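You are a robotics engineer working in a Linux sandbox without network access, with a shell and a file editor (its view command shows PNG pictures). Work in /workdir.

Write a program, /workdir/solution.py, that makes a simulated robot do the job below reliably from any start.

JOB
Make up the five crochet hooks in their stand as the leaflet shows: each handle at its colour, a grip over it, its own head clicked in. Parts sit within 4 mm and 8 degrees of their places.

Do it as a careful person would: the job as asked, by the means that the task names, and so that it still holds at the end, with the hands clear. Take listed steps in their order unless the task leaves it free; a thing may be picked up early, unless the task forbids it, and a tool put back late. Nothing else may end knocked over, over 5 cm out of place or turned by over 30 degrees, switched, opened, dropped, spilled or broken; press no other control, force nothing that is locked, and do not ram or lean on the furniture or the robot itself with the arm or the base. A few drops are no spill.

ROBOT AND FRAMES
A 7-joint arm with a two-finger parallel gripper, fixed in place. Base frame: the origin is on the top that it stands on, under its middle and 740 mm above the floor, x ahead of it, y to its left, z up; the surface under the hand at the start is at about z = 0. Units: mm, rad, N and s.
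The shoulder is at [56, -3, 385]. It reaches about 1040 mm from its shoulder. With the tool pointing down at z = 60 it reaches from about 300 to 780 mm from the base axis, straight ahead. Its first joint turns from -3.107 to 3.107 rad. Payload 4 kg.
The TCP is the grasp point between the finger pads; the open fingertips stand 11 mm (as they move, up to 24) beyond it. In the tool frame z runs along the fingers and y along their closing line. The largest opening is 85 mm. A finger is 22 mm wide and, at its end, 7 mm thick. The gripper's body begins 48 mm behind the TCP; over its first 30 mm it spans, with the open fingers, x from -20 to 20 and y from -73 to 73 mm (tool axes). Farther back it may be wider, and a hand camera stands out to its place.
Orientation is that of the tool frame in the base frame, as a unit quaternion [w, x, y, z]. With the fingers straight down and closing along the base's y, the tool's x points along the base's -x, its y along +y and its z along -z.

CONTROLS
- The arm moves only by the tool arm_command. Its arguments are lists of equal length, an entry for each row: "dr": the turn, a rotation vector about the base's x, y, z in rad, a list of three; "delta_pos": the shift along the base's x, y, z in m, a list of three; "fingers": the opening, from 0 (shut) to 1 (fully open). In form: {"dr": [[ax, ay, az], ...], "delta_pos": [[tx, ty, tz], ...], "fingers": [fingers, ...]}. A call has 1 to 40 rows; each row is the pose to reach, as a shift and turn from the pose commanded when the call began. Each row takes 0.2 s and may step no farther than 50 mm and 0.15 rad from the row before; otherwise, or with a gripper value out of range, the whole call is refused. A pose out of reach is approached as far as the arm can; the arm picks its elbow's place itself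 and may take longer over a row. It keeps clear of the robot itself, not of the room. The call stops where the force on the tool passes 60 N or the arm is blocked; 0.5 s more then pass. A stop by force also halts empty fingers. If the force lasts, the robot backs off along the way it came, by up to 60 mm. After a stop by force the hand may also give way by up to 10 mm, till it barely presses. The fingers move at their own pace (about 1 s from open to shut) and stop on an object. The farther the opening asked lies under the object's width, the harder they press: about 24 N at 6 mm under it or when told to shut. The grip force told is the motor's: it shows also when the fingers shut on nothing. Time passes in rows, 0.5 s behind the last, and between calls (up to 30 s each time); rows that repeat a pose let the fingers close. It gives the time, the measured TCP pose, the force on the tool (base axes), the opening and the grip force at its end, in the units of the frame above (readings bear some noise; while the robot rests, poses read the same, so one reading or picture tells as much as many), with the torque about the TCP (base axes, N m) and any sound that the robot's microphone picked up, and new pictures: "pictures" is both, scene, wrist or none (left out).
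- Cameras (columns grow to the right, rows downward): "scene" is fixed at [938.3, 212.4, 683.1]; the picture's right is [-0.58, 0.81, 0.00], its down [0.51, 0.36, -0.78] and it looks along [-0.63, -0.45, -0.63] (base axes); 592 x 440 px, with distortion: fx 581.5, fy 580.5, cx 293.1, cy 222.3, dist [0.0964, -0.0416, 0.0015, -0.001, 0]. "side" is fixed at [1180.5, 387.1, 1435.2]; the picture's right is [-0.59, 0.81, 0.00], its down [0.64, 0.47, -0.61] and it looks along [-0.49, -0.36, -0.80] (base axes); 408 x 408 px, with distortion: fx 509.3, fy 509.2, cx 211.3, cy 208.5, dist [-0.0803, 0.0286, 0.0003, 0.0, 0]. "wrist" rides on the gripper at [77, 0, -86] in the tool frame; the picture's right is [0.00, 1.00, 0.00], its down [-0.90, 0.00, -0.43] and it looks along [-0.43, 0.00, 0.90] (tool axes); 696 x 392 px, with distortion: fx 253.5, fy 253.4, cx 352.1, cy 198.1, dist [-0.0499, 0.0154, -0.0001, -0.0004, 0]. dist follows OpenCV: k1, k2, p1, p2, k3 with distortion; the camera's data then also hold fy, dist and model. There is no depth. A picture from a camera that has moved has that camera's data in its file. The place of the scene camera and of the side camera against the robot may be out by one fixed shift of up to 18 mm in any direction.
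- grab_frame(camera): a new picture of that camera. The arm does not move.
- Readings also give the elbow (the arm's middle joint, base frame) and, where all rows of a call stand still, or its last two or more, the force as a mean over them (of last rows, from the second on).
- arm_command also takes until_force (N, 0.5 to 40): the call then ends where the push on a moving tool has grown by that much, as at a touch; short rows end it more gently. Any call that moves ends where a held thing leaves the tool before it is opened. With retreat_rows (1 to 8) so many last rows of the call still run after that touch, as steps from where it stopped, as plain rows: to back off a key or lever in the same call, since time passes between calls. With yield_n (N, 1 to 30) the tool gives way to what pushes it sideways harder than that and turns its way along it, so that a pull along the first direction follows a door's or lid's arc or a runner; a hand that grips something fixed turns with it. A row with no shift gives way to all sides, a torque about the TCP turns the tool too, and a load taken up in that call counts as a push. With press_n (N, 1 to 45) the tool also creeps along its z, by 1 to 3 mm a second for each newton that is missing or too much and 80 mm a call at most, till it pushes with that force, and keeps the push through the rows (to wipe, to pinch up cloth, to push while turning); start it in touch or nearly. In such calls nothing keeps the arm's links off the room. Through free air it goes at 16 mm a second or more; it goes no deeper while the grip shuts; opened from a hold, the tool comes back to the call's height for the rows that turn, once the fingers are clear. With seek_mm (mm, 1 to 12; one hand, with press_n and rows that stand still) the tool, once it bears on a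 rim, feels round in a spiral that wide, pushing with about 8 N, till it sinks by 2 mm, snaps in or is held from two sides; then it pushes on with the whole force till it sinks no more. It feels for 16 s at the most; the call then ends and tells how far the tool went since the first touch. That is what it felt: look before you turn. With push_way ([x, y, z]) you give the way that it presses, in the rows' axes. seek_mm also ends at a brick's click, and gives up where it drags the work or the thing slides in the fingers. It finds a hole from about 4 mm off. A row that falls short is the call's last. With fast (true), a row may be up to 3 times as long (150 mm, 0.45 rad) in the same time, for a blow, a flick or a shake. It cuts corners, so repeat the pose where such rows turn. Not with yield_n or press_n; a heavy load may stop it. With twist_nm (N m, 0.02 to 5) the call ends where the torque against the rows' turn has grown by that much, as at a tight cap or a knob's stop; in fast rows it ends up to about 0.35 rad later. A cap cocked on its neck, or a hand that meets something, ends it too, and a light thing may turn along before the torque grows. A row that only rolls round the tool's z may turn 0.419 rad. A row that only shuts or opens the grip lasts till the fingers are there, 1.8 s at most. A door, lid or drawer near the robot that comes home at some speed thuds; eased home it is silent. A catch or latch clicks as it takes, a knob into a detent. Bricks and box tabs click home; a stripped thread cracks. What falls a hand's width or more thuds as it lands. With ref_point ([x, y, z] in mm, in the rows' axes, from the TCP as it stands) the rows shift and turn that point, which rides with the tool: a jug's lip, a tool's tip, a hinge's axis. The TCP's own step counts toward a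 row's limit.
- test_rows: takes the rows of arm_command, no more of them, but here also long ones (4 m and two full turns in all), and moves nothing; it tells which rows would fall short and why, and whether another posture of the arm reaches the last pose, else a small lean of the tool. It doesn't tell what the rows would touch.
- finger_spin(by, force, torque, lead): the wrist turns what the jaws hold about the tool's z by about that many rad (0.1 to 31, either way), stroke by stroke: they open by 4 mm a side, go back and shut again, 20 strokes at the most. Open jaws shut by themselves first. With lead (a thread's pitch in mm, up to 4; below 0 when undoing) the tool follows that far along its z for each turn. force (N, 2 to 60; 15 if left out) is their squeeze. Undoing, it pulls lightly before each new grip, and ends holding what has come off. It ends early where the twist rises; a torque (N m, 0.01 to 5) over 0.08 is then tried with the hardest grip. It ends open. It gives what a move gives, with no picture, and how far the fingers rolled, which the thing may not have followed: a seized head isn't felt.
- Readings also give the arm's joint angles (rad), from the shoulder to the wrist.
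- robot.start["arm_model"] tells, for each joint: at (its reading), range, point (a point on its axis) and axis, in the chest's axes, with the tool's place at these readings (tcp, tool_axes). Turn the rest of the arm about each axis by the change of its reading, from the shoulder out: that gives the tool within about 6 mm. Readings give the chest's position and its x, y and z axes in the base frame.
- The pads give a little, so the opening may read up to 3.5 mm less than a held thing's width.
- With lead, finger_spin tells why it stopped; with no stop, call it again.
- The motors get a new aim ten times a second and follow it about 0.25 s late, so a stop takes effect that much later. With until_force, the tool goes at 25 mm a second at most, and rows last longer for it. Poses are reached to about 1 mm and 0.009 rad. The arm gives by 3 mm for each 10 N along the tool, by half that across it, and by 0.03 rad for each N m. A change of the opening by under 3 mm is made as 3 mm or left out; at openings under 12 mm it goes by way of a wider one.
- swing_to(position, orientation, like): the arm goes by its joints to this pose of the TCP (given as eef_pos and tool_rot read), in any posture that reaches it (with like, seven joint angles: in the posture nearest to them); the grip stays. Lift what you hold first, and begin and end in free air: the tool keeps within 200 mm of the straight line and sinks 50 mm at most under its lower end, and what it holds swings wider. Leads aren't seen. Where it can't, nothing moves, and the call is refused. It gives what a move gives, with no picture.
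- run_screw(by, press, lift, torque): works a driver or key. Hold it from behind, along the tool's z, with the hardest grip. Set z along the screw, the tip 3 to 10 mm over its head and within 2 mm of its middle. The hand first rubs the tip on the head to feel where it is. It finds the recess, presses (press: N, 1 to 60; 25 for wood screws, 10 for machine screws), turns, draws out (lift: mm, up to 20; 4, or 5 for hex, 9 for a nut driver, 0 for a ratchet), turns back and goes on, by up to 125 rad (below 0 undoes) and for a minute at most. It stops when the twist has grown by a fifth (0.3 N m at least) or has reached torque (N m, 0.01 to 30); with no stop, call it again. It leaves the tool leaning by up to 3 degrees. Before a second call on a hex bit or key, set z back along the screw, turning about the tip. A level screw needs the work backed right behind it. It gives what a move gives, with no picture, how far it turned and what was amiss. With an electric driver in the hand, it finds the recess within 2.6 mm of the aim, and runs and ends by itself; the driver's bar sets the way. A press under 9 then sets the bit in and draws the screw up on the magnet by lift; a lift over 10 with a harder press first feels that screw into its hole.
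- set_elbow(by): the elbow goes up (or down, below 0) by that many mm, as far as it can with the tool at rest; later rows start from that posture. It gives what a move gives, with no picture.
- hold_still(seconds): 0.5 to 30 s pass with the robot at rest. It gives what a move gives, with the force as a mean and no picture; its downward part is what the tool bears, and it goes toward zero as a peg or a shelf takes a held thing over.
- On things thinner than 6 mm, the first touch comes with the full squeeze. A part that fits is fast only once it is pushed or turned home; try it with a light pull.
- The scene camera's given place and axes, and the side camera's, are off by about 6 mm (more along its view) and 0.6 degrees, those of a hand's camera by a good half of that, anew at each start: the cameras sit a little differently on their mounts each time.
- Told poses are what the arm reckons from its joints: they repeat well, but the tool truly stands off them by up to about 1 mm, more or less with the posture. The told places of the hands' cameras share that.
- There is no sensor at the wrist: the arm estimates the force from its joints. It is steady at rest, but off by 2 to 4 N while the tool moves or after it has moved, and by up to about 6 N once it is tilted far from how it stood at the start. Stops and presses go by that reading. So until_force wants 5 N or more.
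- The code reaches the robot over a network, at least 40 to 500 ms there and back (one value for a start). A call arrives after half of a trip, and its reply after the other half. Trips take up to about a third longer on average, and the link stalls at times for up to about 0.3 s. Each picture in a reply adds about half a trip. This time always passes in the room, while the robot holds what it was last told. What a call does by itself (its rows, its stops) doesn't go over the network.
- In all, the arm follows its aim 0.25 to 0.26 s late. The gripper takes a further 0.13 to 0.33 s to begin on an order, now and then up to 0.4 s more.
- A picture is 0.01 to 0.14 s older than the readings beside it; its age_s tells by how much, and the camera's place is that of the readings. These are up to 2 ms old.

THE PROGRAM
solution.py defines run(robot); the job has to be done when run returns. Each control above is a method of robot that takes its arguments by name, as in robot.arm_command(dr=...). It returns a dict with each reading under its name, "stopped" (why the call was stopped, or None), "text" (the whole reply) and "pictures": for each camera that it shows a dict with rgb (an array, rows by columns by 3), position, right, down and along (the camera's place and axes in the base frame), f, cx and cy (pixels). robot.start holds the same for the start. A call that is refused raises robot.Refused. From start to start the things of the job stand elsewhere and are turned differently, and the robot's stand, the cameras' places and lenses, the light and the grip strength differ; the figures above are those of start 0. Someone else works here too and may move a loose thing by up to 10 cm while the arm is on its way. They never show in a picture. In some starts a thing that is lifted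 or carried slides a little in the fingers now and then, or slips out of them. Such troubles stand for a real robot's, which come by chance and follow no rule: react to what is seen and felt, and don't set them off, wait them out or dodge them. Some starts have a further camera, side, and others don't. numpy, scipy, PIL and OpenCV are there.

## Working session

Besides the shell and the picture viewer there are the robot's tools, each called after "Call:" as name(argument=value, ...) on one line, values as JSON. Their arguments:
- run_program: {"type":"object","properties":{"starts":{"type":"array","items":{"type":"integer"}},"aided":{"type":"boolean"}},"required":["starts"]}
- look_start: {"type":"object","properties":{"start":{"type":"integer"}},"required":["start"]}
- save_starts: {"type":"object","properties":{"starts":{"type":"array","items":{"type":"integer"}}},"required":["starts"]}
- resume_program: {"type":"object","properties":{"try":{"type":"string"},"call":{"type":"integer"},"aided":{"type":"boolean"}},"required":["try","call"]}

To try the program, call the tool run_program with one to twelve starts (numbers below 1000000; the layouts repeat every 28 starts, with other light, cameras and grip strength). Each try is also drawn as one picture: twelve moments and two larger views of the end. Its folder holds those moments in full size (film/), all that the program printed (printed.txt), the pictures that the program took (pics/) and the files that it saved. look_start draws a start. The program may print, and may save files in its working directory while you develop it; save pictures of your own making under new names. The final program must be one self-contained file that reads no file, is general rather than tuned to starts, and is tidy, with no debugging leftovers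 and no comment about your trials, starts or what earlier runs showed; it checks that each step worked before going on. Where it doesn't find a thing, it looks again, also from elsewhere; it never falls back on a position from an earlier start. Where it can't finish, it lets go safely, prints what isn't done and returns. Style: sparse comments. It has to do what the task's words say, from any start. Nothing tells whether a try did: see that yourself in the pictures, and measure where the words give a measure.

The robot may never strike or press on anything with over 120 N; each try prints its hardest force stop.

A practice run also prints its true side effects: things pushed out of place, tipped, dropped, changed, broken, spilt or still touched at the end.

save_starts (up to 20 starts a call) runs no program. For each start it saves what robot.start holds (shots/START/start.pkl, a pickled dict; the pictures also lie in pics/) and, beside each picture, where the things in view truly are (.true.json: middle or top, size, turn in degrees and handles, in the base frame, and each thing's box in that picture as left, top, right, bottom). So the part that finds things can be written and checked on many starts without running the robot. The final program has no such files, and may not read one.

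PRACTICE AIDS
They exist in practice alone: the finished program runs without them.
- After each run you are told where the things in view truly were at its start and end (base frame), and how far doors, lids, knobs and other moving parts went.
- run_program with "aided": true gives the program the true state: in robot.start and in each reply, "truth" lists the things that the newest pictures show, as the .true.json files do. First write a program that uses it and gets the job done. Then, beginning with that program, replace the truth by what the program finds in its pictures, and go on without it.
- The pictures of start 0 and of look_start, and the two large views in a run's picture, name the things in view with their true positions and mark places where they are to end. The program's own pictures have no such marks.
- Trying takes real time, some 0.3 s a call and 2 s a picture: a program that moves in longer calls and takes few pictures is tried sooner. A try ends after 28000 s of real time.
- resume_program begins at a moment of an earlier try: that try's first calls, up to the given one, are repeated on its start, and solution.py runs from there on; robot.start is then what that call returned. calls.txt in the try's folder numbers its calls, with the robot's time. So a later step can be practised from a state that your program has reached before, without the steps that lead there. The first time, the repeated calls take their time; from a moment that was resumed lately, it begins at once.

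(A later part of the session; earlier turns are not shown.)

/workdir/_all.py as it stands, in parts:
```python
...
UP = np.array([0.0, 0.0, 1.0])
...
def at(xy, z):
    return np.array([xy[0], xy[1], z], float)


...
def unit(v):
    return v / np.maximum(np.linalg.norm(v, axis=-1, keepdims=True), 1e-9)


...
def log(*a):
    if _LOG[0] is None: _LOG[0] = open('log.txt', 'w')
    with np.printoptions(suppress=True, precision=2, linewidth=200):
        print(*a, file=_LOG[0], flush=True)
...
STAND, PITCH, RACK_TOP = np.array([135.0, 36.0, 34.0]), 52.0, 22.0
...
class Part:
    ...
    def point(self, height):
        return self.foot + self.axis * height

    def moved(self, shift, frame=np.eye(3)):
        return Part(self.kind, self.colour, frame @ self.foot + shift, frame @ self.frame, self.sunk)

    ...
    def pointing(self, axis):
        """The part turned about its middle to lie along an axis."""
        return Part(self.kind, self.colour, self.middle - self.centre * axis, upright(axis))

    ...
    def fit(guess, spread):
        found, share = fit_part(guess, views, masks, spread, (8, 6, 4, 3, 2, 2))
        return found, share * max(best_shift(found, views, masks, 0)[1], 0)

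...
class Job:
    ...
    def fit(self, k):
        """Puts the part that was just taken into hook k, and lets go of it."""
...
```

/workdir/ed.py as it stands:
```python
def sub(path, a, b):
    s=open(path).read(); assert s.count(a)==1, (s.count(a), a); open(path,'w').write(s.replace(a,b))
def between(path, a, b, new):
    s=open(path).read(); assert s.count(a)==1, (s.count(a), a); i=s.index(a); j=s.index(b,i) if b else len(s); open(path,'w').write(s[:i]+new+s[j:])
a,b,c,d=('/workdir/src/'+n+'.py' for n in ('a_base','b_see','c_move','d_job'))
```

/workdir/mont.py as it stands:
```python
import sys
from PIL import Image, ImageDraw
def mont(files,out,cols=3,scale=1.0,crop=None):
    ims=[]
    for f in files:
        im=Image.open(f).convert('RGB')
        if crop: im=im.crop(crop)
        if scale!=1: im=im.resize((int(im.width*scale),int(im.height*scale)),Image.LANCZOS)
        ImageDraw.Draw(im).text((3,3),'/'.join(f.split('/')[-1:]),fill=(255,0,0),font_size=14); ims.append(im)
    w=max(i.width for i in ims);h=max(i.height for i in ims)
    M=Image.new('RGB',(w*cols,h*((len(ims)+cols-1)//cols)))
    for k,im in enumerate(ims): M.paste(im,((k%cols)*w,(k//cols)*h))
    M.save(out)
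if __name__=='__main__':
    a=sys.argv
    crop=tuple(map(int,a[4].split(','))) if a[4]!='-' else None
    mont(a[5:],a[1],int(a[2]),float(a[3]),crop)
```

```bash
cd /workdir; sed -n 1,360p src/d_job.py
```

```text
# ---------------------------------------------------------------- the job

LOOKOUT, PAD, TOO_COSTLY = 310.0, 6.0, 12.0
# Per kind: the foot's height in its rack, in the finished hook and when only dropped into it, how deep it goes in,
# where on it the pads take it, its width there, and the opening that holds it.
# A grip that is squeezed flat won't go over a handle.
KINDS = dict(handle=dict(racked=6, fitted=12, dropped=12, depth=22, grasp=64, width=11, hold=0),
             grip=dict(racked=0, fitted=58.3, dropped=58.3, depth=39.7, grasp=22, width=21.6, hold=18),
             head=dict(racked=10, fitted=86, dropped=93.3, depth=12, grasp=19.5, width=15.6, hold=0))
# Ways to come at a part: the fingers' skew to a lying part, their play round it, and what that costs.
# A part that is taken askew turns straight as the fingers close.
STYLES = ((0, 16, 0), (0, 7, 1.5), (0.3, 22, 1.5), (-0.3, 22, 1.5), (0.6, 34, 3), (-0.6, 34, 3))
# The levels at which a fallen part may rest, and whether it stands there.
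FALLS = (((0, 7, 14, RACK_TOP), False), ((STAND[2],), False), ((0, RACK_TOP, STAND[2]), True))
# Where to try next after a miss, from the measured place: ahead of the hand and to its side.
TRIES = ((0, 0), (0, 0), (2, 0), (-2, 0), (0, 1.6), (0, -1.6), (4, 0), (-4, 0), (6, 0), (-6, 0))


def slant(frames):
    """The cost of holding the tool away from straight down."""
    angle = np.arccos(np.clip(-frames[..., 2, 2], -1, 1))
    return angle + 0.9 * angle ** 2


class Job:
    def __init__(self, robot):
        self.arm, self.fix = Arm(robot), np.zeros(6)
        self.stand = self.leaflet = self.view = None
        self.held, self.taken_at, self.setbacks = None, None, 0
        self.racks, self.fitted, self.loose, self.ruled_out, self.failed_grasps = {}, set(), [], [], []

    # ---- what is where

    def in_hook(self, kind, k, colour=None, state="fitted"):
        foot = at(carry(self.stand, HOLES)[k], KINDS[kind][state])
        return Part(kind, colour or ("black" if kind == "grip" else COLOURS[k]), foot, sunk=STAND[2] - foot[2] + 1)

    def open_hooks(self, kind):
        """The hooks that are ready for a part of this kind."""
        under = list(itertools.takewhile(kind.__ne__, KINDS))
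        return [k for k in range(5) if (kind, k) not in self.fitted and all((u, k) in self.fitted for u in under)]

    def parts(self, but_at=None):
        """The known parts, but for those at a place."""
        parts = self.loose + [self.in_hook(*key) for key in self.fitted]
        return [part for part in parts if but_at is None or level_distance(part.middle, but_at) > 6]

    def boxes(self):
        return list(self.racks.values()) + ([] if self.stand is None else [(*self.stand, *STAND)])

    def wedge(self):
        return [] if self.leaflet is None else [leaflet_wedge(self.leaflet)]

    def room(self, but_at=None):
        posts = [post for part in self.parts(but_at) for post in part.posts()
                 if but_at is None or level_distance(post, but_at) < 170]
        return Room(posts, self.boxes(), self.leaflet)

    def balls(self, gap):
        balls = hand_balls(gap)
        return balls if self.held is None else np.r_[balls, self.held.balls()]

    def hidden(self, view, parts, point=None):
        """The pixels in which the hand, what it holds or other things may hide what is at a point, or the stand."""
        solids = []
        if point is not None:
            parts = [p for p in parts if level_distance(p.middle, view.place) < level_distance(point, view.place) + 5]
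            solids = [block(*box) for box in self.boxes()] + self.wedge()
            solids = [solid for solid in solids if view.may_hide(solid, point)]
        if self.held is not None:
            parts = parts + [self.held.moved(*view.tool())]
        return np.maximum(view.hand_mask(), view.masked(solids + [solid for p in parts for solid in p.solids()], 2))

    # ---- looking round

    def look(self, p=None, frame=None):
        down = p is not None and p[2] < self.arm.p[2] - 5
        if self.arm.move(p, frame, picture=True, **(dict(until_force=12) if down else {})):
            raise Trouble("the hand was stopped on its way")
        self.view = View(self.arm.reply["pictures"]["wrist"], self.fix, self.arm.gap)
        keepview(self)  # DEV
        return self.view

    def look_from(self, xy, z, heading):
        """A picture from the handiest pose near the one asked for."""
        shoulder = self.arm.model.shoulder
        out = at(xy, 0) - at(shoulder, 0)
        aim = at(shoulder + unit(out) * np.clip(np.linalg.norm(out), 300, 680), z)
        inward, swerve = grid(span(120, 20), span(0.6, 0.15)).T
        places, frames = aim - inward[:, None] * unit(out), tool_frame(heading + swerve, 0 * swerve)
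        room, balls = self.room(), self.balls(self.arm.opening)
        if self.stand is not None and self.racks:
            room.boxes.append((*self.stand, 115, 12, 160))
        cost = self.arm.strain(places, frames, [0]) + abs(inward) / 40 + 3 * abs(swerve)
        cost[room.clearance(balls, places, frames) < 12] = np.inf
        for k in np.argsort(cost)[:3]:
            if np.isfinite(cost[k]):
                try:
                    self.arm.travel(places[k], frames[k], room, balls)
                    return [self.look()]
                except Trouble as trouble:
                    log("look_from", trouble)  # DEV
        return []

    def stand_axes(self):
        """Along the stand away from the robot, across it away from the leaflet, and the latter's heading."""
        along = about(2, self.stand[2])[:, 0]
        along = along * np.sign(along @ (at(self.stand, 0) - self.arm.model.shoulder))
        across = np.cross(UP, along)
        if self.leaflet is not None and across @ about(2, self.leaflet[2])[:, 1] > 0:
            across = -across
        return along, across, np.arctan2(across[1], across[0])

    def spot_stand(self, views):
        """Finds the stand roughly, leaving out its drawings on the leaflet once that is known."""
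        found = [find_stand(view, np.maximum(view.hand_mask(), view.masked(self.wedge(), 0))) for view in views]
        found = [f for f in found if f[1] > 0.33 and (self.stand is None or level_distance(f[0], self.stand) < 160)]
        if found:
            self.stand = max(found, key=lambda f: f[1])[0]
        return bool(found)

    def find_stand_again(self):
        views = self.look_at(self.stand)
        if not self.spot_stand(views):
            views += self.tour()
            if not self.spot_stand(views):
                raise Trouble("the stand is nowhere to be seen")
        self.stand = fit_stand(views, self.stand, [self.hidden(view, self.parts()) for view in views])[0]
        log("stand again", self.stand)  # DEV

    def begin(self):
        """Finds the stand and the leaflet, learns how the hand's camera sits, and finds the parts."""
        arm = self.arm
        first = [View(picture, gap=arm.gap if name == "wrist" else None) for name, picture in arm.reply["pictures"].items()]
        arm.opening = 0
        arm.move(at(arm.p, max(arm.p[2], LOOKOUT)))
        ahead = arm.model.bearing(arm.p)
        for bearing in ahead + np.array([0, 0.8, -0.8, 1.6, -1.6, 2.4, -2.4, np.pi]):
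            if self.spot_stand(first):
                break
            first += self.look_from(arm.model.shoulder + 520 * about(2, bearing)[:, 0], LOOKOUT + 60, bearing)
        if self.stand is None:
            raise Trouble("the stand is nowhere to be seen")
        leaflet, score = find_leaflet(first, leaflet_guesses(self.stand))
        self.leaflet = leaflet if score > 0.3 else None
        views = self.tour()
        if not self.spot_stand(views):
            raise Trouble("the stand is nowhere to be seen")
        self.fix, self.stand, _ = calibrate(views, self.stand)
        self.spot_leaflet(views)
        heading = self.stand_axes()[2]
        for z, swerve in ((190, np.pi), (190, np.pi / 2), (190, 0), (140, 0)):
            views += self.look_from(self.stand, z, heading + swerve)
        self.fix, self.stand, share = calibrate(views, self.stand)
        log("calibrated", self.fix[:3], np.degrees(self.fix[3:]), share, self.stand, self.leaflet)  # DEV
        self.take_stock(views)

    def look_round(self, near=None):
        """Finds everything anew, with a nearer look at one place."""
        self.arm.opening = self.arm.opening if self.held else 0
        views = self.tour()
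        if self.spot_stand(views):
            self.stand = fit_stand(views, self.stand, [self.hidden(v, self.parts()) for v in views])[0]
        if near is not None:
            views += self.look_at(near)
        self.check_hooks(views)
        self.take_stock(views)

    def look_at(self, xy, heights=(230, LOOKOUT)):
        """Pictures of a place from two sides, each from the first of the heights that is free."""
        headings = self.stand_axes()[2] + np.array([np.pi, 0])
        return [view for heading in headings
                for view in next(filter(None, (self.look_from(xy, z, heading) for z in heights)), [])]

    def tour(self):
        along, across, heading = self.stand_axes()
        stops = ((0, 0, 0), (170, 110, 0), (-170, 110, np.pi), (0, 0, np.pi))
        return [view for u, v, swerve in stops
                for view in self.look_from(at(self.stand, 0) + u * along + v * across, LOOKOUT, heading + swerve)]

    def spot_leaflet(self, views):
        guesses = leaflet_guesses(self.stand)
        if self.leaflet is not None:
            views = views + self.look_from(carry(self.leaflet, [(0, -20, 0)])[0], LOOKOUT, self.leaflet[2] + np.pi / 2)
            guesses = self.leaflet + grid(span(30, 10), span(30, 10), span(0.08, 0.04))
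        leaflet, score = find_leaflet(views, guesses)
        log("leaflet", self.leaflet, leaflet, score)  # DEV
        if score > 0.4:
            self.leaflet = leaflet

    def search(self, kind, colour, views, count, levels, standing):
        """The best places for a part that stands or lies at one of some levels, over all the top round the stand."""
        part = Part(kind, colour, (0, 0, 0))
        solids = [solid for other in self.parts() for solid in other.solids()] + self.wedge()
        if max(levels) < STAND[2]:
            solids.append(block(*self.stand, *STAND))
        elif colour in COLOURS:
            solids.append(carry(self.stand, LABELS[COLOURS.index(colour)] + grid([-19, 19], [-10, 10], [0])))
        masks = [np.maximum(view.hand_mask(), view.masked(solids, 0)) for view in views]
        if standing:
            height, axes, spread = part.centre, UP[None], (4, 4, 0.01, 0.01, 0.01)
        else:
            height, spread = part.radius, (3, 4, 4, 0.15, 0.15)
            axes = about(2, np.arange(0, np.pi if kind == "grip" else 2 * np.pi, np.pi / 12))[..., 0]
        places = grid(span(600, 4), span(600, 4), np.add(levels, height))
        places = places[np.hypot(*places.T[:2]) < 600] + at(self.stand, 0)
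        free = self.room().clearance(POINT, places)
        found = [fit_part(guess, views, masks, spread, (3, 2, 2))
                 for guess in candidates(part, places[(free > 3) & (free < height + 16)], axes, views, masks, count + 4)]
        found = [(share * best_shift(guess, views, masks, 0)[1], guess) for guess, share in found]
        log("search", kind, colour, levels, standing, [(round(float(s), 2), p.middle.round().tolist()) for s, p in found if s > 0.2])  # DEV
        return sorted(found, key=lambda f: -f[0])

    def examine(self, part):
        """A fallen part's pose from near pictures, or None where they don't show it."""
        views = self.look_at(part.middle, (130, 190, 230, LOOKOUT))
        masks = [self.hidden(view, self.parts(), part.middle) for view in views]
        found, score = fit_fallen(part, views, masks) if views else (part, 0)
        log("examine", part, "share %.2f score %.2f" % (score, score), found.middle, found.axis)  # DEV
        for view, mask in zip(views, masks): show(self, view, found, mask)  # DEV
        if score > 0.2:
            return found
        self.ruled_out.append(part.middle)
        return None

    def wanted(self):
        """The parts that are neither fitted nor found, as (kind, colour, how many)."""
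        known = [(part.kind, part.colour) for part in self.parts()]
        needs = [(kind, colour, 1) for kind in ("handle", "head") for colour in COLOURS] + [("grip", "black", 5)]
        return [(kind, colour, n - known.count((kind, colour))) for kind, colour, n in needs
                if n > known.count((kind, colour))]

    def take_stock(self, views):
        """Finds the loose parts; while some are missing, looks from farther round the stand."""
        along, across, heading = self.stand_axes()
        farther = [(-300, -60), (300, -60), (-150, 280), (250, 280), (-450, 120), (450, 120), (0, -120)]
        self.loose, self.ruled_out = [], []
        while True:
            self.find_loose(views)
            if not self.wanted() or not farther:
                return
            u, v = farther.pop(0)
            place = at(self.stand, 0) + u * along + v * across
            views = views + self.look_from(place, LOOKOUT, heading + np.pi * (v < 0))

    def find_loose(self, views):
        """Looks for the wanted parts as they were laid out, then in the hooks, then wherever they may have fallen."""
        for kind, colour, count in self.wanted():
            found = self.search(kind, colour, views, count, [KINDS[kind]["racked"]], True)
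            self.loose += [part for score, part in found[:count] if score > 0.42]
            self.note_rack(kind)
        for kind, colour, count in self.wanted():
            dropped = [self.in_hook(kind, k, colour, "dropped") for k in self.open_hooks(kind)]
            self.loose += [part for part in dropped if self.shows(part, views) > 0.5][:count]
        for kind, colour, count in self.wanted():
            found = sorted((f for fall in FALLS for f in self.search(kind, colour, views, count, *fall)), key=lambda f: -f[0])
            guesses = [part for score, part in found
                       if score > 0.25 and all(np.linalg.norm(part.middle - place) > 6 for place in self.ruled_out)]
            for guess in guesses[:count + 2]:
                if count and all(np.linalg.norm(guess.middle - part.middle) > 15 for part in self.loose):
                    found = self.examine(guess)
                    self.loose += [found] if found else []
                    count -= bool(found)
        log("missing", self.wanted())  # DEV

    def note_rack(self, kind):
        xy = np.array([part.foot[:2] for part in self.loose if part.kind == kind and part.stands])
        if kind != "grip" and len(xy) == 5:
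            _, sizes, ways = np.linalg.svd(xy - xy.mean(0))
            if sizes[1] < 6:
                self.racks[kind] = (*xy.mean(0), np.arctan2(ways[0, 1], ways[0, 0]), 125, 26, RACK_TOP)

    def shows(self, part, views):
        """How well the pictures show a part in a hook."""
        score = best_shift(part, views, [self.hidden(view, self.parts(part.foot), part.middle) for view in views], 3)[1]
        log("check", part, part.foot, "%.2f" % score)  # DEV
        return score

    def check_hooks(self, views):
        """Forgets, from the top down, the fitted parts that the pictures don't show in their places."""
        for k in range(5):
            for kind in [kind for kind in reversed(KINDS) if (kind, k) in self.fitted]:
                if self.shows(self.in_hook(kind, k), views) > 0.3:
                    break
                self.fitted.remove((kind, k))

    # ---- taking a part

    def cost(self, places, frames, balls, room, rises):
        cost = self.arm.strain(places, frames, rises)
        open_ = np.flatnonzero(np.isfinite(cost))
        if len(open_):
            free = room.clearance(balls, places[open_], frames[open_])
            cost[open_] += np.where(free > 2, 4 * ramp(free, 7, 2) + ramp(free, 25, 5) ** 2, np.inf)
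        return cost

    def grasp_point(self, part, frames):
        """Where the TCP goes to take a part, for an array of tool frames.

        The fingertips stay clear of the part's lower end, which has to go into its place, and of what it lies on.
        """
        def extent(way):
            return PAD * (frames[..., 2] @ way) + 11 * abs(frames[..., 0] @ way) + 1.5

        facts = KINDS[part.kind]
        point = part.point(np.maximum(facts["grasp"], part.profile[0, 0] + extent(-part.axis))[..., None])
        rise = 0 if part.stands else np.maximum(extent(-UP) - np.minimum(part.radius, point[..., 2]), 0)[..., None]
        return point + rise * UP - (tip_reach(facts["width"]) - PAD) * frames[..., 2]

    def placings(self, held, k):
        """The tool frames that hold a part upright over its hook, and what each costs."""
        frames = about(2, np.arange(0, 2 * np.pi, np.pi / 24)) @ held.frame.T
        foot = self.in_hook(held.kind, k).foot
        balls = hand_balls(KINDS[held.kind]["width"], 10)
        return frames, self.cost(foot - frames @ held.foot, frames, balls, self.room(foot), (0, 45, 90))

    def grasps(self, part, k=None):
        """The ways to take a part, and to fit it to hook k, cheapest first, as (cost, part, tool frame, opening)."""
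        room, onward, ways = self.room(part.middle), {}, []
        ends = [part] if part.stands or part.kind != "grip" else [part, part.pointing(-part.axis)]
        for (skew, play, extra), end in itertools.product(STYLES[:2] if part.stands else STYLES, ends):
            if any(way[0] < extra + 1.5 for way in ways):
                break
            headings = np.arange(0, 2 * np.pi, np.pi / 24 if part.stands else np.pi)
            headings += 0 if part.stands else np.arctan2(end.axis[1], end.axis[0]) + skew
            frames = tool_frame(*grid(headings, np.radians(span(66, 6))).T)
            places, width = self.grasp_point(end, frames), KINDS[part.kind]["width"]
            cost = self.cost(places, frames, hand_balls(width, play), room, (0, 60, 120)) + slant(frames) + extra
            for middle, frame in self.failed_grasps:
                if np.linalg.norm(middle - part.middle) < 8:
                    cost += 1 + 1.5 * ramp(np.sum(frames * frame, (1, 2)), 2, 3)
            for n in np.flatnonzero(cost < cost.min() + 5):
                axis = frames[n].T @ end.axis
                key = round(np.arctan2(axis[0], axis[2]), 1)
                if key not in onward:
                    held = self.in_hand(end, places[n], frames[n])
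                    camera_under = held.axis[0] < -0.6
                    onward[key] = 0 if k is None else self.placings(held, k)[1].min() + slant(held.frame) + camera_under
                ways.append((cost[n] + onward[key], end, frames[n], width + play))
        return sorted((way for way in ways if way[0] < TOO_COSTLY), key=lambda way: way[0])[:30:3]

    @staticmethod
    def in_hand(part, p, frame):
        """A part as the closed fingers will hold it, in the tool frame."""
        axis = unit(frame.T @ part.axis * (1, 0, 1))
        height = KINDS[part.kind]["grasp"]
        return Part(part.kind, part.colour, frame.T @ (part.point(height) - p) * (1, 0, 1) - height * axis,
                    upright(axis, np.array([0, 1.0, 0])))

    def close_in(self, part, view, others, radius):
        """A part's place anew from a near picture, or None where it isn't about there."""
        mask = self.hidden(view, others, part.middle)
        shift, score = best_shift(part, [view], [mask], radius)
        lean = 0.015 if part.kind == "handle" else 0.003
        spread = (3, 3, 0.2, lean, lean) if part.stands else (0.3, 3, 3, 0.1, 0.01)
        found, share = max((fit_part(guess, [view], [mask], spread, (6, 4, 3, 2, 2)) for guess in (part, part.moved(shift))),
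                           key=lambda f: f[1])
        log("close_in", part, "score %.2f share %.2f" % (score, share), found.middle - part.middle, np.degrees(found.axis[:2]))  # DEV
```

```bash
cd /workdir; sed -n 361,720p src/d_job.py
```

```text
        show(self, view, found, mask)  # DEV
        return found if score > 0.25 and share > 0.3 else None

    def next_parts(self, kind):
        """The loose parts of a kind that can be fitted now, each with its hook."""
        for part in self.loose:
            hooks = [k for k in self.open_hooks(kind) if part.kind == kind and part.colour in ("black", COLOURS[k])]
            if hooks:
                yield part, min(hooks, key=lambda k: level_distance(self.in_hook(kind, k).foot, part.foot))

    def take(self, ways):
        """Closes the fingers on a part, in the first of the ways that is in reach."""
        arm = self.arm
        for cost, part, frame, opening in ways:
            try:
                arm.travel(self.grasp_point(part, frame) + 120 * UP, frame, self.room(), self.balls(arm.opening))
            except Trouble as trouble:
                log("no way", trouble)  # DEV
                continue
            log("GRASP", part, part.middle, "cost %.2f tilt %.0f opening %.0f" % (cost, np.degrees(np.arcsin(frame[2, 0])), opening))  # DEV
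            if arm.can_reach(self.grasp_point(part, frame)):
                break
        else:
            raise Trouble(f"{part} is out of reach")
        self.failed_grasps.append((part.middle, frame))
        arm.opening, facts = opening, KINDS[part.kind]
        others, found = self.parts(part.middle), part
        for rise, radius in ((120, 18), (40, 6)):
            found = self.close_in(found, self.look(self.grasp_point(found, frame) + rise * UP), others, radius)
            if found is None:
                raise Trouble(f"{part} is no longer where it was")
        p = self.grasp_point(found, frame)
        if arm.move(p, rest=1, until_force=12):
            raise Trouble(f"the hand met something on its way to {part}")
        for _ in range(3):
            arm.fingers(facts["hold"])
            arm.move(rest=2)
            log("closed", arm.gap, arm.reply["gripper_force"])  # DEV
            if arm.gap < facts["width"] + 1 or arm.reply["gripper_force"] > 2:
                break
            arm.fingers(opening - 3)
        self.loose = [other for other in self.loose if other in others]
        self.held, self.taken_at, arm.lost_at = self.in_hand(found, p, frame), (p, frame), None
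        self.check_grasp()

    def lift(self):
        self.arm.move(self.arm.p + 25 * UP, step=8)
        self.arm.move(self.arm.p + 95 * UP)
        self.check_grasp()

    def holding(self):
        facts = KINDS[self.held.kind]
        if self.held.kind == "grip":
            return self.arm.reply["gripper_force"] > 1.2 or self.arm.gap > facts["hold"] + 0.6
        return self.arm.gap > 0.55 * facts["width"]

    def check_grasp(self):
        if not self.holding():
            part, self.held = self.held, None
            raise Trouble(f"{part} is not in the hand")

    # ---- fitting a part

    def see_held(self, views):
        """Follows the held part where it has slid in the fingers; tells how far up that was."""
        self.check_grasp()
        slid = slide(self.held, views)
        self.held = self.held.moved(slid * self.held.axis)
        return slid

    def see_stand(self, view):
        """Follows a small shift of the stand in a near picture; tells whether it can be where it was."""
        hidden = self.hidden(view, self.parts())
        pose, share = fit_stand([view], self.stand, [hidden])
        in_sight, agreeing = labels_seen(view, pose, hidden)
        log("stand", "labels %.2f share %.2f sight %.2f" % (agreeing, share, in_sight), (pose - self.stand) * (1, 1, 57.3))  # DEV
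        if in_sight < 0.15:
            return True
        if share < 0.5 or agreeing < 0.35 or abs(carry(pose, HOLES) - carry(self.stand, HOLES)).max() > 4:
            return False
        self.stand = pose
        return True

    def see_seat(self, view, kind, k):
        """Where the part's foot has to go, from the handle that takes it; or None."""
        seat, handle = self.in_hook(kind, k).foot, self.in_hook("handle", k)
        if kind == "handle":
            return seat
        others = self.parts(seat)
        if kind == "grip":
            handle = self.close_in(handle, view, others, 4.5)
        else:
            grip = self.close_in(self.in_hook("grip", k), view, others, 4.5)
            top = handle.point(handle.top) if grip is None else grip.point(grip.top)
            guess = Part("handle", handle.colour, at(top, handle.foot[2]), sunk=84)
            mask = self.hidden(view, others, top)
            handle, share = fit_part(guess, [view], [mask], (1.5, 1.5, 0.1, 0.001, 0.001))
            log("top share %.2f" % share, handle.point(86) - top)  # DEV
            show(self, view, handle, mask)  # DEV
            handle = handle if share > 0.3 else grip and guess
        log("handle top at", handle and handle.point(86) - seat)  # DEV
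        return handle and at(handle.point(handle.top), seat[2])

    def viewpoint(self, mouth, frame):
        """A place near the opening from which the held part doesn't hide it."""
        ring, over = circle(0, 9)[:, 0] + mouth, mouth - frame @ self.held.foot
        ahead = unit(np.cross(frame[:, 1], UP))
        room, balls, best = self.room(mouth), self.balls(self.arm.gap), []
        for rise, aside in grid((24, 36, 50), (0, 15, -15, 30, -30, 45, -45)):
            p = over + rise * UP + aside * ahead
            view = self.view.imagined(p, frame, self.fix, self.arm.gap)
            covered = sample(self.hidden(view, []), view.project(ring), 1.0).mean()
            tight = room.clearance(balls, p, frame) < 6 or np.isinf(self.arm.strain(p[None], frame[None], [0])[0])
            best.append((100 * covered + 0.3 * rise + 0.4 * abs(aside) + 1000 * tight, len(best), p))
        return min(best)[2]

    def line_up(self, k):
        """Brings the held part over its place and measures both; gives the TCP's pose with the part seated."""
        arm, kind = self.arm, self.held.kind
        for just_seen in (False, True):
            frames, costs = self.placings(self.held, k)
            if np.isinf(costs.min()):
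                raise Trouble(f"there is no way to fit {self.held} as it is held")
            frame = frames[np.argmin(costs + 0.15 * (3 - np.sum(frames * arm.frame, (1, 2))))]
            mouth = self.in_hook(kind, k).point(KINDS[kind]["depth"])
            near = self.viewpoint(mouth, frame)
            high = at(near, max(near[2] + 20, 125 - (frame @ self.held.foot)[2]))
            if level_distance(arm.p, near) > 55 or np.sum(frame * arm.frame) < 2.9:
                arm.travel(high, frame, self.room(), self.balls(arm.gap))
            self.check_grasp()
            if self.see_stand(self.look(at(high, max(high[2], arm.p[2])), frame)) or just_seen:
                break
            self.find_stand_again()
        first, view = self.view, self.look(near)
        self.see_held([first, view])
        self.see_stand(view)
        seat = self.see_seat(view, kind, k)
        if seat is None:
            raise Trouble(f"the {COLOURS[k]} handle is not in its place")
        frame = upright(UP, frame[:, 1]) @ self.held.frame.T
        return seat - frame @ self.held.foot, frame

    def push(self, p, force):
        """Goes down to p; tells how far the tool stays above it."""
        self.arm.move(p, step=2, rest=2, until_force=force)
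        return self.arm.here[2] - p[2]

    def insert(self, p, frame):
        """One try to put the held part in, with the TCP at p; tells whether it went in."""
        arm, kind = self.arm, self.held.kind
        depth = KINDS[kind]["depth"]
        arm.move(at(p, max(arm.p[2], p[2] + depth + 5)), frame)
        if arm.move(p + (depth + 5) * UP, rest=1, until_force=10):
            return False
        lag = self.push(p + (depth - dict(handle=6, grip=7, head=4)[kind]) * UP, 12)
        log("ENTER", kind, "lag %.1f" % lag)  # DEV
        if lag > dict(handle=2.7, grip=1.6, head=2.7)[kind] and not self.clicked():
            return False
        if kind == "head":
            self.click(p)
            return True
        # A grip that has missed is pushed up through the light hold without much force.
        if kind == "grip" and self.see_held([self.look()]) > 3.5:
            return False
        short = self.push(p - 2 * UP, 14) - 2
        log("HOME", kind, "short %.1f" % short)  # DEV
        return short < depth / 2

    def clicked(self):
        return "snap" in self.arm.heard

    def click(self, p):
        """Pushes a head on until it clicks. The arm gives way, so it is sent beyond p."""
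        for beyond in (7, 11, 15, 19):
            if not self.clicked():
                self.push(p - beyond * UP, 30)
                log("HOME head", "short %.1f" % (self.arm.here[2] - p[2]), self.arm.heard)  # DEV

    def fit(self, k):
        """Puts the part that was just taken into hook k, and lets go of it."""
        arm, kind = self.arm, self.held.kind
        part, foot = self.in_hook(kind, k), self.held.moved(arm.p, arm.frame).foot
        arm.heard = ""
        # A head whose pin is in already would pull the whole hook out if it were lifted.
        if kind == "head" and level_distance(foot, part.foot) < 4 and foot[2] < KINDS[kind]["dropped"] + 3:
            p = arm.p + (part.foot[2] - foot[2]) * UP
            self.click(p)
        else:
            self.lift()
            p = self.bring_in(k)
        arm.move(at(p, arm.here[2] + 0.5))
        self.let_go()
        if kind == "head" and not self.clicked():
            raise Trouble(f"{part} has not clicked in")
        self.fitted.add((kind, k))
        found = self.close_in(part, self.look(arm.p + 50 * UP), self.parts(part.foot), 3)
        log("FITTED", kind, k, found and found.middle - part.middle)  # DEV
        if found is None or level_distance(found.middle, part.middle) > 4:
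            raise Trouble(f"{part} does not show in its place")
        self.failed_grasps.pop()

    def bring_in(self, k):
        """Tries at and round the measured place until the held part goes in; gives the TCP's place for that."""
        arm, kind = self.arm, self.held.kind
        for aside in TRIES[:4] if kind == "grip" else TRIES:
            p, frame = self.line_up(k)
            p = p + upright(UP, frame[:, 1]) @ at(aside, 0)
            if self.insert(p, frame):
                return p
            self.check_grasp()
            log("MISS", kind, k)  # DEV
            arm.move(at(p, max(arm.here[2], p[2] + KINDS[kind]["depth"]) + 12), step=10)
        raise Trouble(f"{self.held} does not go into its place")

    def let_go(self):
        self.arm.fingers(KINDS[self.held.kind]["width"] + 11)
        self.held = None
        self.arm.move(self.arm.p + 20 * UP, step=10)

    def put_back(self):
        """Sets what the hand holds down where it was taken."""
        arm, (p, frame) = self.arm, self.taken_at
        try:
            arm.travel(p + 120 * UP, frame, self.room(), self.balls(arm.gap))
            arm.move(p, rest=1, until_force=8)
        except Trouble:
            pass
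        self.let_go()
        arm.move(arm.p + 100 * UP)

    def back_off(self):
        arm = self.arm
        if self.held is not None and not self.holding():
            self.held = None
        if self.held is None and arm.opening < 20:
            arm.fingers(max(arm.gap + 10, 20))
        arm.move(at(arm.p, max(arm.p[2], min(arm.p[2] + 130, 260))), step=20)
        if self.held is not None:
            self.put_back()

    # ---- freeing a part that can't be taken as it lies

    def set_aside(self, ways, k):
        """Takes a part in any way and lays it down in the open, to be taken anew; tells where."""
        self.take(ways)
        self.lift()
        arm, room, options = self.arm, self.room(), []
        spots = carry(self.stand, grid(span(260, 20), span(100, 20), [15]))
        scope = np.minimum(room.clearance(POINT, spots, floor=-100), 70) - 0.1 * abs(np.hypot(*spots.T[:2]) - 500)
        for _ in range(4):
            spot = spots[scope.argmax()]
            scope[np.linalg.norm(spots - spot, axis=1) < 70] = -np.inf
            for frame in about(2, np.arange(0, 2 * np.pi, np.pi / 6)) @ arm.frame:
                part = self.held.moved(np.zeros(3), frame)
                part = part.moved(at(spot - part.middle, 0.5 - np.min(part.balls() @ (0, 0, 1, -1))))
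                p = self.grasp_point(part, frame)
                cost = self.cost(p[None], frame[None], hand_balls(arm.gap, 11), room, (0, 60, 120))[0]
                if np.isfinite(cost) and room.clearance(part.balls(), np.zeros(3), floor=-100) > 5:
                    options += [(cost + way[0], p, frame) for way in self.grasps(part, k)[:1]]
        if options:
            self.taken_at = min(options, key=lambda option: option[0])[1:]
        log("ASIDE", self.held, len(options), self.taken_at[0], min([o[0] for o in options] + [99]))  # DEV
        self.put_back()
        return self.taken_at[0]

    def way_out(self, part):
        """The side to which a lying part has the least way to roll before it can be taken, or None."""
        room, balls = self.room(part.middle), part.balls()
        sides = list(np.outer((1, -1), unit(np.cross(UP, part.axis))))
        for distance in range(10, 130, 10):
            sides = [side for side in sides if room.clearance(balls, distance * side + 2 * UP) > -2]
            for side in sides:
                if self.grasps(part.moved(distance * side)):
                    return side
        return None

    def strokes(self, part, side):
        """The ways for the shut fingertips to roll a part to a side, cheapest first, as (start, tool frame, stroke)."""
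        heading, tilt, lead = grid(np.arctan2(side[1], side[0]) + np.array([0, np.pi]), span(0.42, 0.07), range(-7, 9, 3)).T
        frames = tool_frame(heading, tilt)
        down = frames[..., 2]
        ahead = unit(side - (down @ side)[:, None] * down)
        starts = part.point(20) - (part.radius + tip_reach(0)) * down - lead[:, None] * ahead
        strokes = (lead[:, None] + 10) * (side + ahead)
        room, balls = self.room(part.middle), hand_balls(0)
        cost = sum(self.cost(p, frames, balls, room, (0, 60)) for p in (starts, starts + strokes)) + slant(frames) - 0.2 * lead
        return [(starts[n], frames[n], strokes[n]) for n in np.argsort(cost) if np.isfinite(cost[n])]

    def roll(self, part):
        """Rolls a lying part a little toward the open; tells where it is then."""
        arm, side = self.arm, None if part.stands else self.way_out(part)
        strokes = [] if side is None else self.strokes(part, side)
        log("ROLL", part, part.middle, side, len(strokes), [(s[2], np.degrees(np.arcsin(s[1][2, 0]))) for s in strokes[:1]])  # DEV
        if not strokes:
            raise Trouble(f"{part} can't be got at")
        start, frame, stroke = strokes[0]
        arm.opening = 0
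        arm.travel(start + 100 * UP, frame, self.room(), self.balls(0))
        if arm.move(start + 6 * UP, rest=1, until_force=12):
            raise Trouble(f"the hand met something on its way to {part}")
        self.push(start - 2.5 * UP, 9)
        arm.move(arm.p + stroke, step=3, rest=2, until_force=20)
        arm.move(arm.p + 100 * UP)
        self.loose.remove(part)
        return part.middle + stroke / 2

    # ---- all of it

    def missing(self):
        return [(kind, k) for kind in KINDS for k in range(5) if (kind, k) not in self.fitted]

    def advance(self, kind):
        """Fits the part of a kind that is easiest to take, or else frees one; tells whether one was fitted."""
        parts = list(self.next_parts(kind))
        if not parts:
            raise Trouble(f"a {kind} is nowhere to be seen")
        options = [(ways, k) for part, k in parts if (ways := self.grasps(part, k))]
        if options:
            ways, k = min(options, key=lambda option: option[0][0][0])
            self.take(ways)
            self.fit(k)
            return True
        part, k = parts[self.setbacks % len(parts)]
        ways = self.grasps(part)
        self.find_loose(self.look_at(self.set_aside(ways, k) if ways else self.roll(part)))
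        return False

    def work(self):
        self.begin()
        for _ in range(80):
            if not self.missing():
                self.look_round()
            if not self.missing() or self.setbacks >= 14:
                return
            self.arm.lost_at = None
            try:
                self.setbacks = 0 if self.advance(self.missing()[0][0]) else self.setbacks + 1
            except Trouble as trouble:
                log("TROUBLE", trouble)  # DEV
                self.setbacks += 2
                near = self.arm.here if self.arm.lost_at is None else self.arm.lost_at
                self.back_off()
                self.look_round(near)


def run(robot):
    job = Job(robot)
    try:
        job.work()
    except (Trouble, robot.Refused) as trouble:
        print("Stopped:", trouble)
        job.back_off()
    for kind, k in job.missing():
        print(f"Not done: the {kind} of the {COLOURS[k]} hook.")
```

```bash
cd /workdir; cat t14.py; cat st.py; cat dl.sh; cat exp3.py; ls
```

```text
"""examine benchmark"""
import sys,time,types,numpy as np,re,glob,pickle
from hd import A,get
LL=[]; A.log=lambda *a:LL.append(a)
seen=set(); rows=[]
for r in sorted(sum((glob.glob('/workdir/runs/'+g) for g in sys.argv[1:]),[])):
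    r=r.split('/')[-1]; L=open(f'/workdir/runs/{r}/log.txt').read().split('\n'); vs=[]; S=[]
    for i,l in enumerate(L):
        if l.startswith('VIEW'): vs.append(int(l.split()[1]))
        if l.startswith('search') and (' True [' in l or ' False [' in l):
            w=l.split(); st=' True [' in l
            S+= [(w[1],w[2],st,np.array(eval(m))) for m in re.findall(r'\[[-\d., ]+\](?=\))',l[l.index(' True [' if st else ' False ['):])]; S=S[-60:]
        if l.startswith('examine') and L[i+1].startswith('TRUTH'):
            m=re.match(r'examine (?:the (\w+) (\w+)|a (grip)) share (\S+) score (\S+) \[(.*?)\] \[(.*?)\]',l)
            kind,col=m[2] or 'grip',m[1] or 'black'; mid,ax=(np.array(m[k].split(),float) for k in (6,7))
            tr=eval(re.match(r'TRUTH (\[.*?\)\]|\[\])',L[i+1])[1]); key=(r,kind,col,tuple((mid/6).round()))
            if not tr or key in seen: continue
            seen.add(key); t=min(tr,key=lambda t:np.linalg.norm(mid-t[0]))
            if np.linalg.norm(mid-t[0])>(30 if kind!='grip' else 6): continue
            g=min([s for s in S if s[:2]==(kind,col)] or [(0,0,abs(ax[2])>0.9,mid+2)],key=lambda s:np.linalg.norm(s[3]-mid))
            p=A.Part(kind,col,(0,0,0)); p=p.moved(g[3]-p.middle)
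            if not g[2]: p=p.pointing(A.unit(A.at(ax+1e-3,0)))
            D=[get(r,n) for n in vs[-2:]]; views=[x[0] for x in D]; d=D[0][2]
            j=A.Job.__new__(A.Job); j.stand,j.leaflet,j.racks,j.fitted,j.loose,j.held=d['stand'],None,{},d['fitted'],[],None
            masks=[j.hidden(v,j.parts(),p.middle) for v in views]
            t0=time.time(); f,sh=A.fit_fallen(p,views,masks); dt=time.time()-t0
            e=f.point(dict(handle=43,grip=19.5,head=34)[kind])-t[0]; tilt=np.degrees(np.arccos(f.axis[2]))
            et=min(abs(tilt-t[2]),abs(180-tilt-t[2]) if kind=='grip' else 999)
            ey=abs(np.degrees(A.wrap(2*(np.arctan2(f.axis[1],f.axis[0])-np.radians(t[1]-90)))))/2+180*(kind!='grip' and f.axis@ax<0) if abs(t[2]-90)<3 else 0
            rows.append((np.linalg.norm(e),et,ey,dt,-sh))
            if np.linalg.norm(e)>2.2 or et>3 or ey>3: print(r,vs[-2:],kind,col,e.round(1),'tilt %.0f true %d yawerr %.0f share %.2f'%(tilt,t[2],ey,sh),'old',ax,LL[-1][0])
print(len(rows),np.percentile(rows,[50,90],axis=0).round(2))
"""st.py GLOB : margins from logs"""
import sys,glob,re,numpy as np,collections
S=collections.defaultdict(list)
for r in sorted(sum((glob.glob('/workdir/runs/'+g) for g in sys.argv[1:]),[])):
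    last=None
    for l in open(r+'/log.txt'):
        w=l.split()
        if not w: continue
        if w[0] in('TROUBLE','MISS','refused','look_from','examine','DROP','GIVEUP') or l.startswith(('no way','stand again')) or (w[0]=='missing' and w[1]!='[]'): print(r.split('/')[-1],l.strip()[:170])
        if w[0]=='ENTER': S['enter '+w[1]].append(float(w[3]))
        if w[0]=='HOME' and w[1]!='head': S['home '+w[1]].append(float(w[3]))
        if w[0]=='closed' and float(w[1])>17: S['grip gap'].append(float(w[1])); S['grip force'].append(float(w[2]))
        if w[0]=='check': S['check '+(w[3] if w[1]=='the' else 'grip')].append(float(w[-1]))
        if w[0]=='close_in':
            m=re.search(r'(handle|grip|head) score (\S+) share (\S+)',l); S['score '+m[1]].append(float(m[2])); S['share '+m[1]].append(float(m[3]))
        if w[0]=='stand' and w[1]=='labels': S['labels'].append(float(w[2])); S['stand share'].append(float(w[4]))
        if w[0]=='FITTED' and '[' in l: S['fitted '+w[1]].append(np.hypot(*map(float,re.findall(r'-?\d+\.\d*',l.split('[')[1])[:2])))
        if w[0]=='slide' and float(w[2])>max(float(w[4])+0.45+0.03*abs(float(w[1])),1.7): S['slides'].append(float(w[1]))
        if w[0]=='GRASP': S['cost'].append(float(re.search(r'cost (\S+)',l)[1]))
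for k in sorted(S): print('%-13s n=%3d'%(k,len(S[k])),np.percentile(S[k],[0,5,50,95,100]).round(2))
#!/bin/bash
# compact drop log
for r in "$@"; do echo == $r; grep -E '^(DROP|TROUBLE|examine|GIVEUP|MISS|GRASP|ROLL|ASIDE|DONE|refused|look_from|stand again|missing \[\()' /workdir/runs/$r/log.txt | sed -E 's/np.float64//g; s/array//g; s/([0-9]{2})\.[0-9]+/\1/g; s/ +/ /g; s/the //g; s/opening/o/; s/share //; s/score //; s/\[ /[/g; s/ \]/]/g' | awk '/^DROP|^TROUBLE/{on=1} on{print} /^DONE/{on=0}' | grep -v "is not in hand" | uniq -c | sed -E 's/^ +1 //' | cut -c1-110 | sed -E 's/^DROP/\nDROP/' | tr '\n' ';' | sed 's/;;/\n/g'; echo; done
# own faults: open the fingers in mid-carry
_rng = [None]
_dropped, _given_up = set(), set()
P_DROP = dict(handle=0.7, grip=0.6, head=0.8)
def _truth(job, kind, colour):
    name = 'rubber grip' if kind == 'grip' else f'{colour} hook {kind}'
    return [(t['centre'], t['yaw'], t['tilt'], t['foot_top_z']) for t in job.arm.reply.get('truth') or [] if t['name'] == name and (t['tilt'] > 5 or kind != 'grip')]
_examine = Job.examine
def _examine2(self, part):
    found = _examine(self, part)
    log('TRUTH', _truth(self, part.kind, part.colour), found and (found.point(dict(handle=43, grip=19.5, head=34)[part.kind]).round(1), np.degrees([np.arctan2(found.axis[1], found.axis[0]), np.arccos(found.axis[2])]).round()))
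    return found
Job.examine = _examine2
_fit = Job.bring_in
def _fit2(self, k):
    arm, rng, kind = self.arm, _rng[0], self.held.kind
    if (kind, k) not in _dropped and not self.setbacks:
        _dropped.add((kind, k))
        if rng.random() < P_DROP[kind]:
            frames, costs = self.placings(self.held, k)
            frame = frames[np.argmin(costs + 0.15 * (3 - np.sum(frames * arm.frame, (1, 2))))]
            goal = self.in_hook(kind, k).point(KINDS[kind]['depth'] + 50) - frame @ self.held.foot
            goal[2] = max(goal[2], arm.p[2], 165 - (frame @ self.held.foot)[2] if kind == 'head' else 0)
            f, way = rng.uniform(-0.15, 1.05), unit(goal - arm.p)
            if f < 0:
                arm.move(arm.p - rng.uniform(10, 80) * UP); way = UP
            else:
                now, then = np.array(arm.reply['joint angles']), self.posture_or(goal, frame)
                p, fr = arm.model.forward(now + min(f, 1) * (then - now))
                arm.travel(p, fr, self.room(), self.balls(arm.gap))
            hold, arm.opening = arm.opening, KINDS[kind]['width'] + 6
            arm.move(arm.p + way * (rng.uniform(5, 40) if f < 0.9 else 0.1), step=10, rest=1)
            log('DROP', self.held, 'f %.2f' % f, arm.here)
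            arm.lost_at = arm.here
            arm.fingers(hold); arm.move(rest=2)
    return _fit(self, k)
Job.bring_in = _fit2
Job.posture_or = lambda self, p, frame: self.arm.posture(p, frame)
_missing, _wanted, _open = Job.missing, Job.wanted, Job.open_hooks
Job.missing = lambda self: [m for m in _missing(self) if m not in _given_up]
Job.open_hooks = lambda self, kind: [k for k in _open(self, kind) if (kind, k) not in _given_up]
def _wanted2(self):
    gone = [(kind, 'black' if kind == 'grip' else COLOURS[k]) for kind, k in _given_up]
    return [(kind, c, n - gone.count((kind, c))) for kind, c, n in _wanted(self) if n > gone.count((kind, c))]
Job.wanted = _wanted2
def _state(self):
    return dict(loose=[(p.kind, p.colour, p.foot, p.frame, p.sunk) for p in self.loose], fitted=self.fitted, racks=self.racks, stand=self.stand, leaflet=self.leaflet, start={k: v for k, v in self.arm.robot.start.items() if k != 'pictures'})
_next = Job.next_parts
def _next2(self, kind):
    parts = list(_next(self, kind))
    fallen = [(p, k) for p, k in parts if not p.stands or abs(p.foot[2] - KINDS[kind]['racked']) > 3]
    return fallen or parts
Job.next_parts = _next2
def _work2(self):
    _rng[0] = np.random.default_rng(int(self.arm.reply['pictures']['wrist']['rgb'].sum()) % 100000)
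    self.begin()
    while self.missing():
        kind, self.arm.lost_at = self.missing()[0][0], None
        if self.setbacks >= 10 or (self.setbacks >= 4 and self.wanted()):
            parts = self.next_parts(kind)
            k0 = parts[0][1] if parts else self.missing()[0][1]
            if kind != 'grip' and self.wanted(): k0 = COLOURS.index(self.wanted()[0][1]) if self.wanted()[0][0] == kind else k0
            log('GIVEUP', kind, k0, [(str(p), p.middle.round().tolist(), p.axis.round(2).tolist()) for p, _ in parts])
            keep('giveup_%s%d' % (kind, k0), _state(self))
            for later in list(KINDS)[list(KINDS).index(kind):]:
                _given_up.add((later, k0))
            self.setbacks = 0
            continue
        try:
            self.setbacks = 0 if self.advance(kind) else self.setbacks + 1
            if not self.setbacks: log('DONE', kind)
        except Trouble as trouble:
            log('TROUBLE', trouble)
            self.setbacks += 2
            near = self.arm.here if self.arm.lost_at is None else self.arm.lost_at
            self.back_off()
            self.look_round(near)
            keep('state%03d' % _N[0], _state(self))
Job.work = _work2
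_all.py
cal.pkl
cam.py
dl.sh
ds.py
ed.py
ex.py
exp1.py
exp2.py
exp3.py
exp4.py
gu.py
hd.py
held.pkl
kin.py
lg.sh
lib0.py
mk.py
mont.py
pics
runs
shots
sol_015.py
solution.py
src
src_bak_014
st.py
start0
t1.py
t10.py
t11.py
t12.py
t13.py
t14.py
t2.py
t3.py
t4.py
t5.py
t6.py
t7.py
t8.py
t9.py
tr.py
v
```

```bash
cd /workdir; cat > /tmp/e1.py <<'EOF'
from ed import *
between(b, "    if abs(part.axis[2]) > 0.9:\n        rested", "def slide_scores", '''    upended = abs(part.axis[2]) > 0.9
    rested = part.pointing(UP * np.sign(part.axis[2]) if upended else unit(at(part.axis, 0)))
    lowest = min(rested.point(h)[2] for h in (0, rested.top)) if upended else rested.middle[2] - part.radius
    drop = min(np.array([0, RACK_TOP, STAND[2]]) - lowest, key=abs)
    log("fallen %.2f drop %.1f" % (score, drop), part.middle, part.axis)  # DEV
    if abs(drop) > 5:
        return part, score
    spread = (3, 3, 0.05, 0.001, 0.001) if upended else (0.05, 3, 3, 0.001 if part.kind == "head" else 0.1, 0.0002)
    rested, rested_score = fit(rested.moved(drop * UP), spread)
    log("fallen %.2f rested %.2f" % (score, rested_score), part.middle, part.axis)  # DEV
    return (rested, rested_score) if rested_score > 0.8 * score else (part, score)


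''')
EOF
python3 /tmp/e1.py; time python3 t14.py '016*' '017*' '021*' | cut -c1-200
```

```text
017_start2 [66, 67] handle purple [-1.2  1.3 10.3] tilt 6 true 0 yawerr 0 share 0.41 old [ 0. -0.  1.] fallen 0.41 drop -10.3
017_start2 [330, 331] head red [ 0.4 -0.4 -2.2] tilt 90 true 89 yawerr 1 share 0.60 old [-0.82 -0.57 -0.1 ] fallen 0.60 rested 0.60
017_start2 [339, 340] handle red [17.  10.9 18.4] tilt 45 true 90 yawerr 181 share 0.45 old [-0.84 -0.54 -0.  ] fallen 0.45 rested 0.21
021_start4 [34, 35] handle yellow [-0.2  0.2 -6. ] tilt 0 true 0 yawerr 0 share 0.82 old [0. 0. 1.] fallen 0.88 rested 0.82
021_start4 [40, 41] handle blue [ 0.  -0.7 -4.2] tilt 54 true 47 yawerr 0 share 0.58 old [-0.26 -0.89  0.37] fallen 0.58 drop -5.1
48 [[ 0.77  0.    0.2   1.37 -0.71]
 [ 2.11  0.92  0.73  2.87 -0.53]]
real	1m21.602s
user	1m0.505s
sys	0m23.064s
```

```bash
cd /workdir; cat > /tmp/e1.py <<'EOF'
from ed import *
between(b, "    upended = abs(part.axis[2]) > 0.9\n", "def slide_scores", '''    drop = min(np.array([0, RACK_TOP, STAND[2]]) + part.radius - part.middle[2], key=abs)
    if abs(part.axis[2]) > 0.9:
        rested, rested_score = fit(part.pointing(UP * np.sign(part.axis[2])), (3, 3, 3, 0.001, 0.001))
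    elif abs(drop) < 5:
        flat = part.pointing(unit(at(part.axis, 0))).moved(drop * UP)
        rested, rested_score = fit(flat, (0.05, 3, 3, 0.001 if part.kind == "head" else 0.1, 0.0002))
    else:
        return part, score
    log("fallen %.2f rested %.2f" % (score, rested_score), part.middle, part.axis)  # DEV
    return (rested, rested_score) if rested_score > 0.8 * score else (part, score)


''')
EOF
python3 /tmp/e1.py; ls runs/017_start2 | grep -E 'v06[67]|v33[9]|v340'; python3 mont.py v/m.png 4 1 - runs/017_start2/show*_v067.jpg runs/017_start2/show*_v340.jpg; cat hd.py
```

```text
show010_v067.jpg
show011_v067.jpg
show152_v340.jpg
show153_v340.jpg
"""held views dataset"""
import pickle,glob,re,numpy as np,cv2,mk
A=mk.load()
def held_views(runs):
    out=[]
    for r in runs:
        for f in sorted(glob.glob(f'/workdir/runs/{r}/view*.pkl')):
            d=pickle.load(open(f,'rb'))
            if d['held']: out.append((r,int(f[-7:-4]),d['held'][0],d['held'][1],float(np.degrees(np.arctan2(d['held'][3][0,2],-d['held'][3][2,2]))),float(d['pic']['position'][2])))
    return out
def get(r,n):
    d=pickle.load(open(f'/workdir/runs/{r}/view{n:03d}.pkl','rb'))
    v=A.View(d['pic'],d['fix'],d['gap'])
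    return v,(A.Part(*d['held']) if d['held'] else None),d
def crop(v,part,half=60,scale=3,dots=None,gamma=0.6):
    cx,cy=np.round(v.project(part.middle)).astype(int); x0,y0=cx-half*2//3,cy-half
    im=cv2.copyMakeBorder(255*(v.rgb/255)**gamma,200,200,200,200,cv2.BORDER_CONSTANT)[y0+200:y0+200+2*half,x0+200:x0+200+half*4//3]
    im=np.clip(cv2.resize(im,None,fx=scale,fy=scale,interpolation=cv2.INTER_CUBIC),0,255).astype(np.uint8)
    for pts,col in dots or []:
        for p in pts:
            q=(p-(x0,y0)+0.5)*scale-0.5
            if abs(q).max()<5000: cv2.circle(im,tuple(np.round(q*16).astype(int).tolist()),12,col,-1,cv2.LINE_AA,4)
    return im
def sheet(ims,labels,cols,out='/workdir/v/m.png'):
    ims=[i.copy() for i in ims]
    for i,l in zip(ims,labels):
        for k,t in enumerate(l.split('\n')): cv2.putText(i,t,(2,12+13*k),0,0.42,(255,0,0),1,cv2.LINE_AA)
    while len(ims)%cols: ims.append(0*ims[0])
    cv2.imwrite(out,np.vstack([np.hstack(ims[i:i+cols]) for i in range(0,len(ims),cols)])[...,::-1])
if __name__=='__main__':
    runs=[r.split('/')[-1] for r in sorted(glob.glob('/workdir/runs/01[34]_*'))]
    pickle.dump(held_views(runs),open('/workdir/held.pkl','wb'))
```

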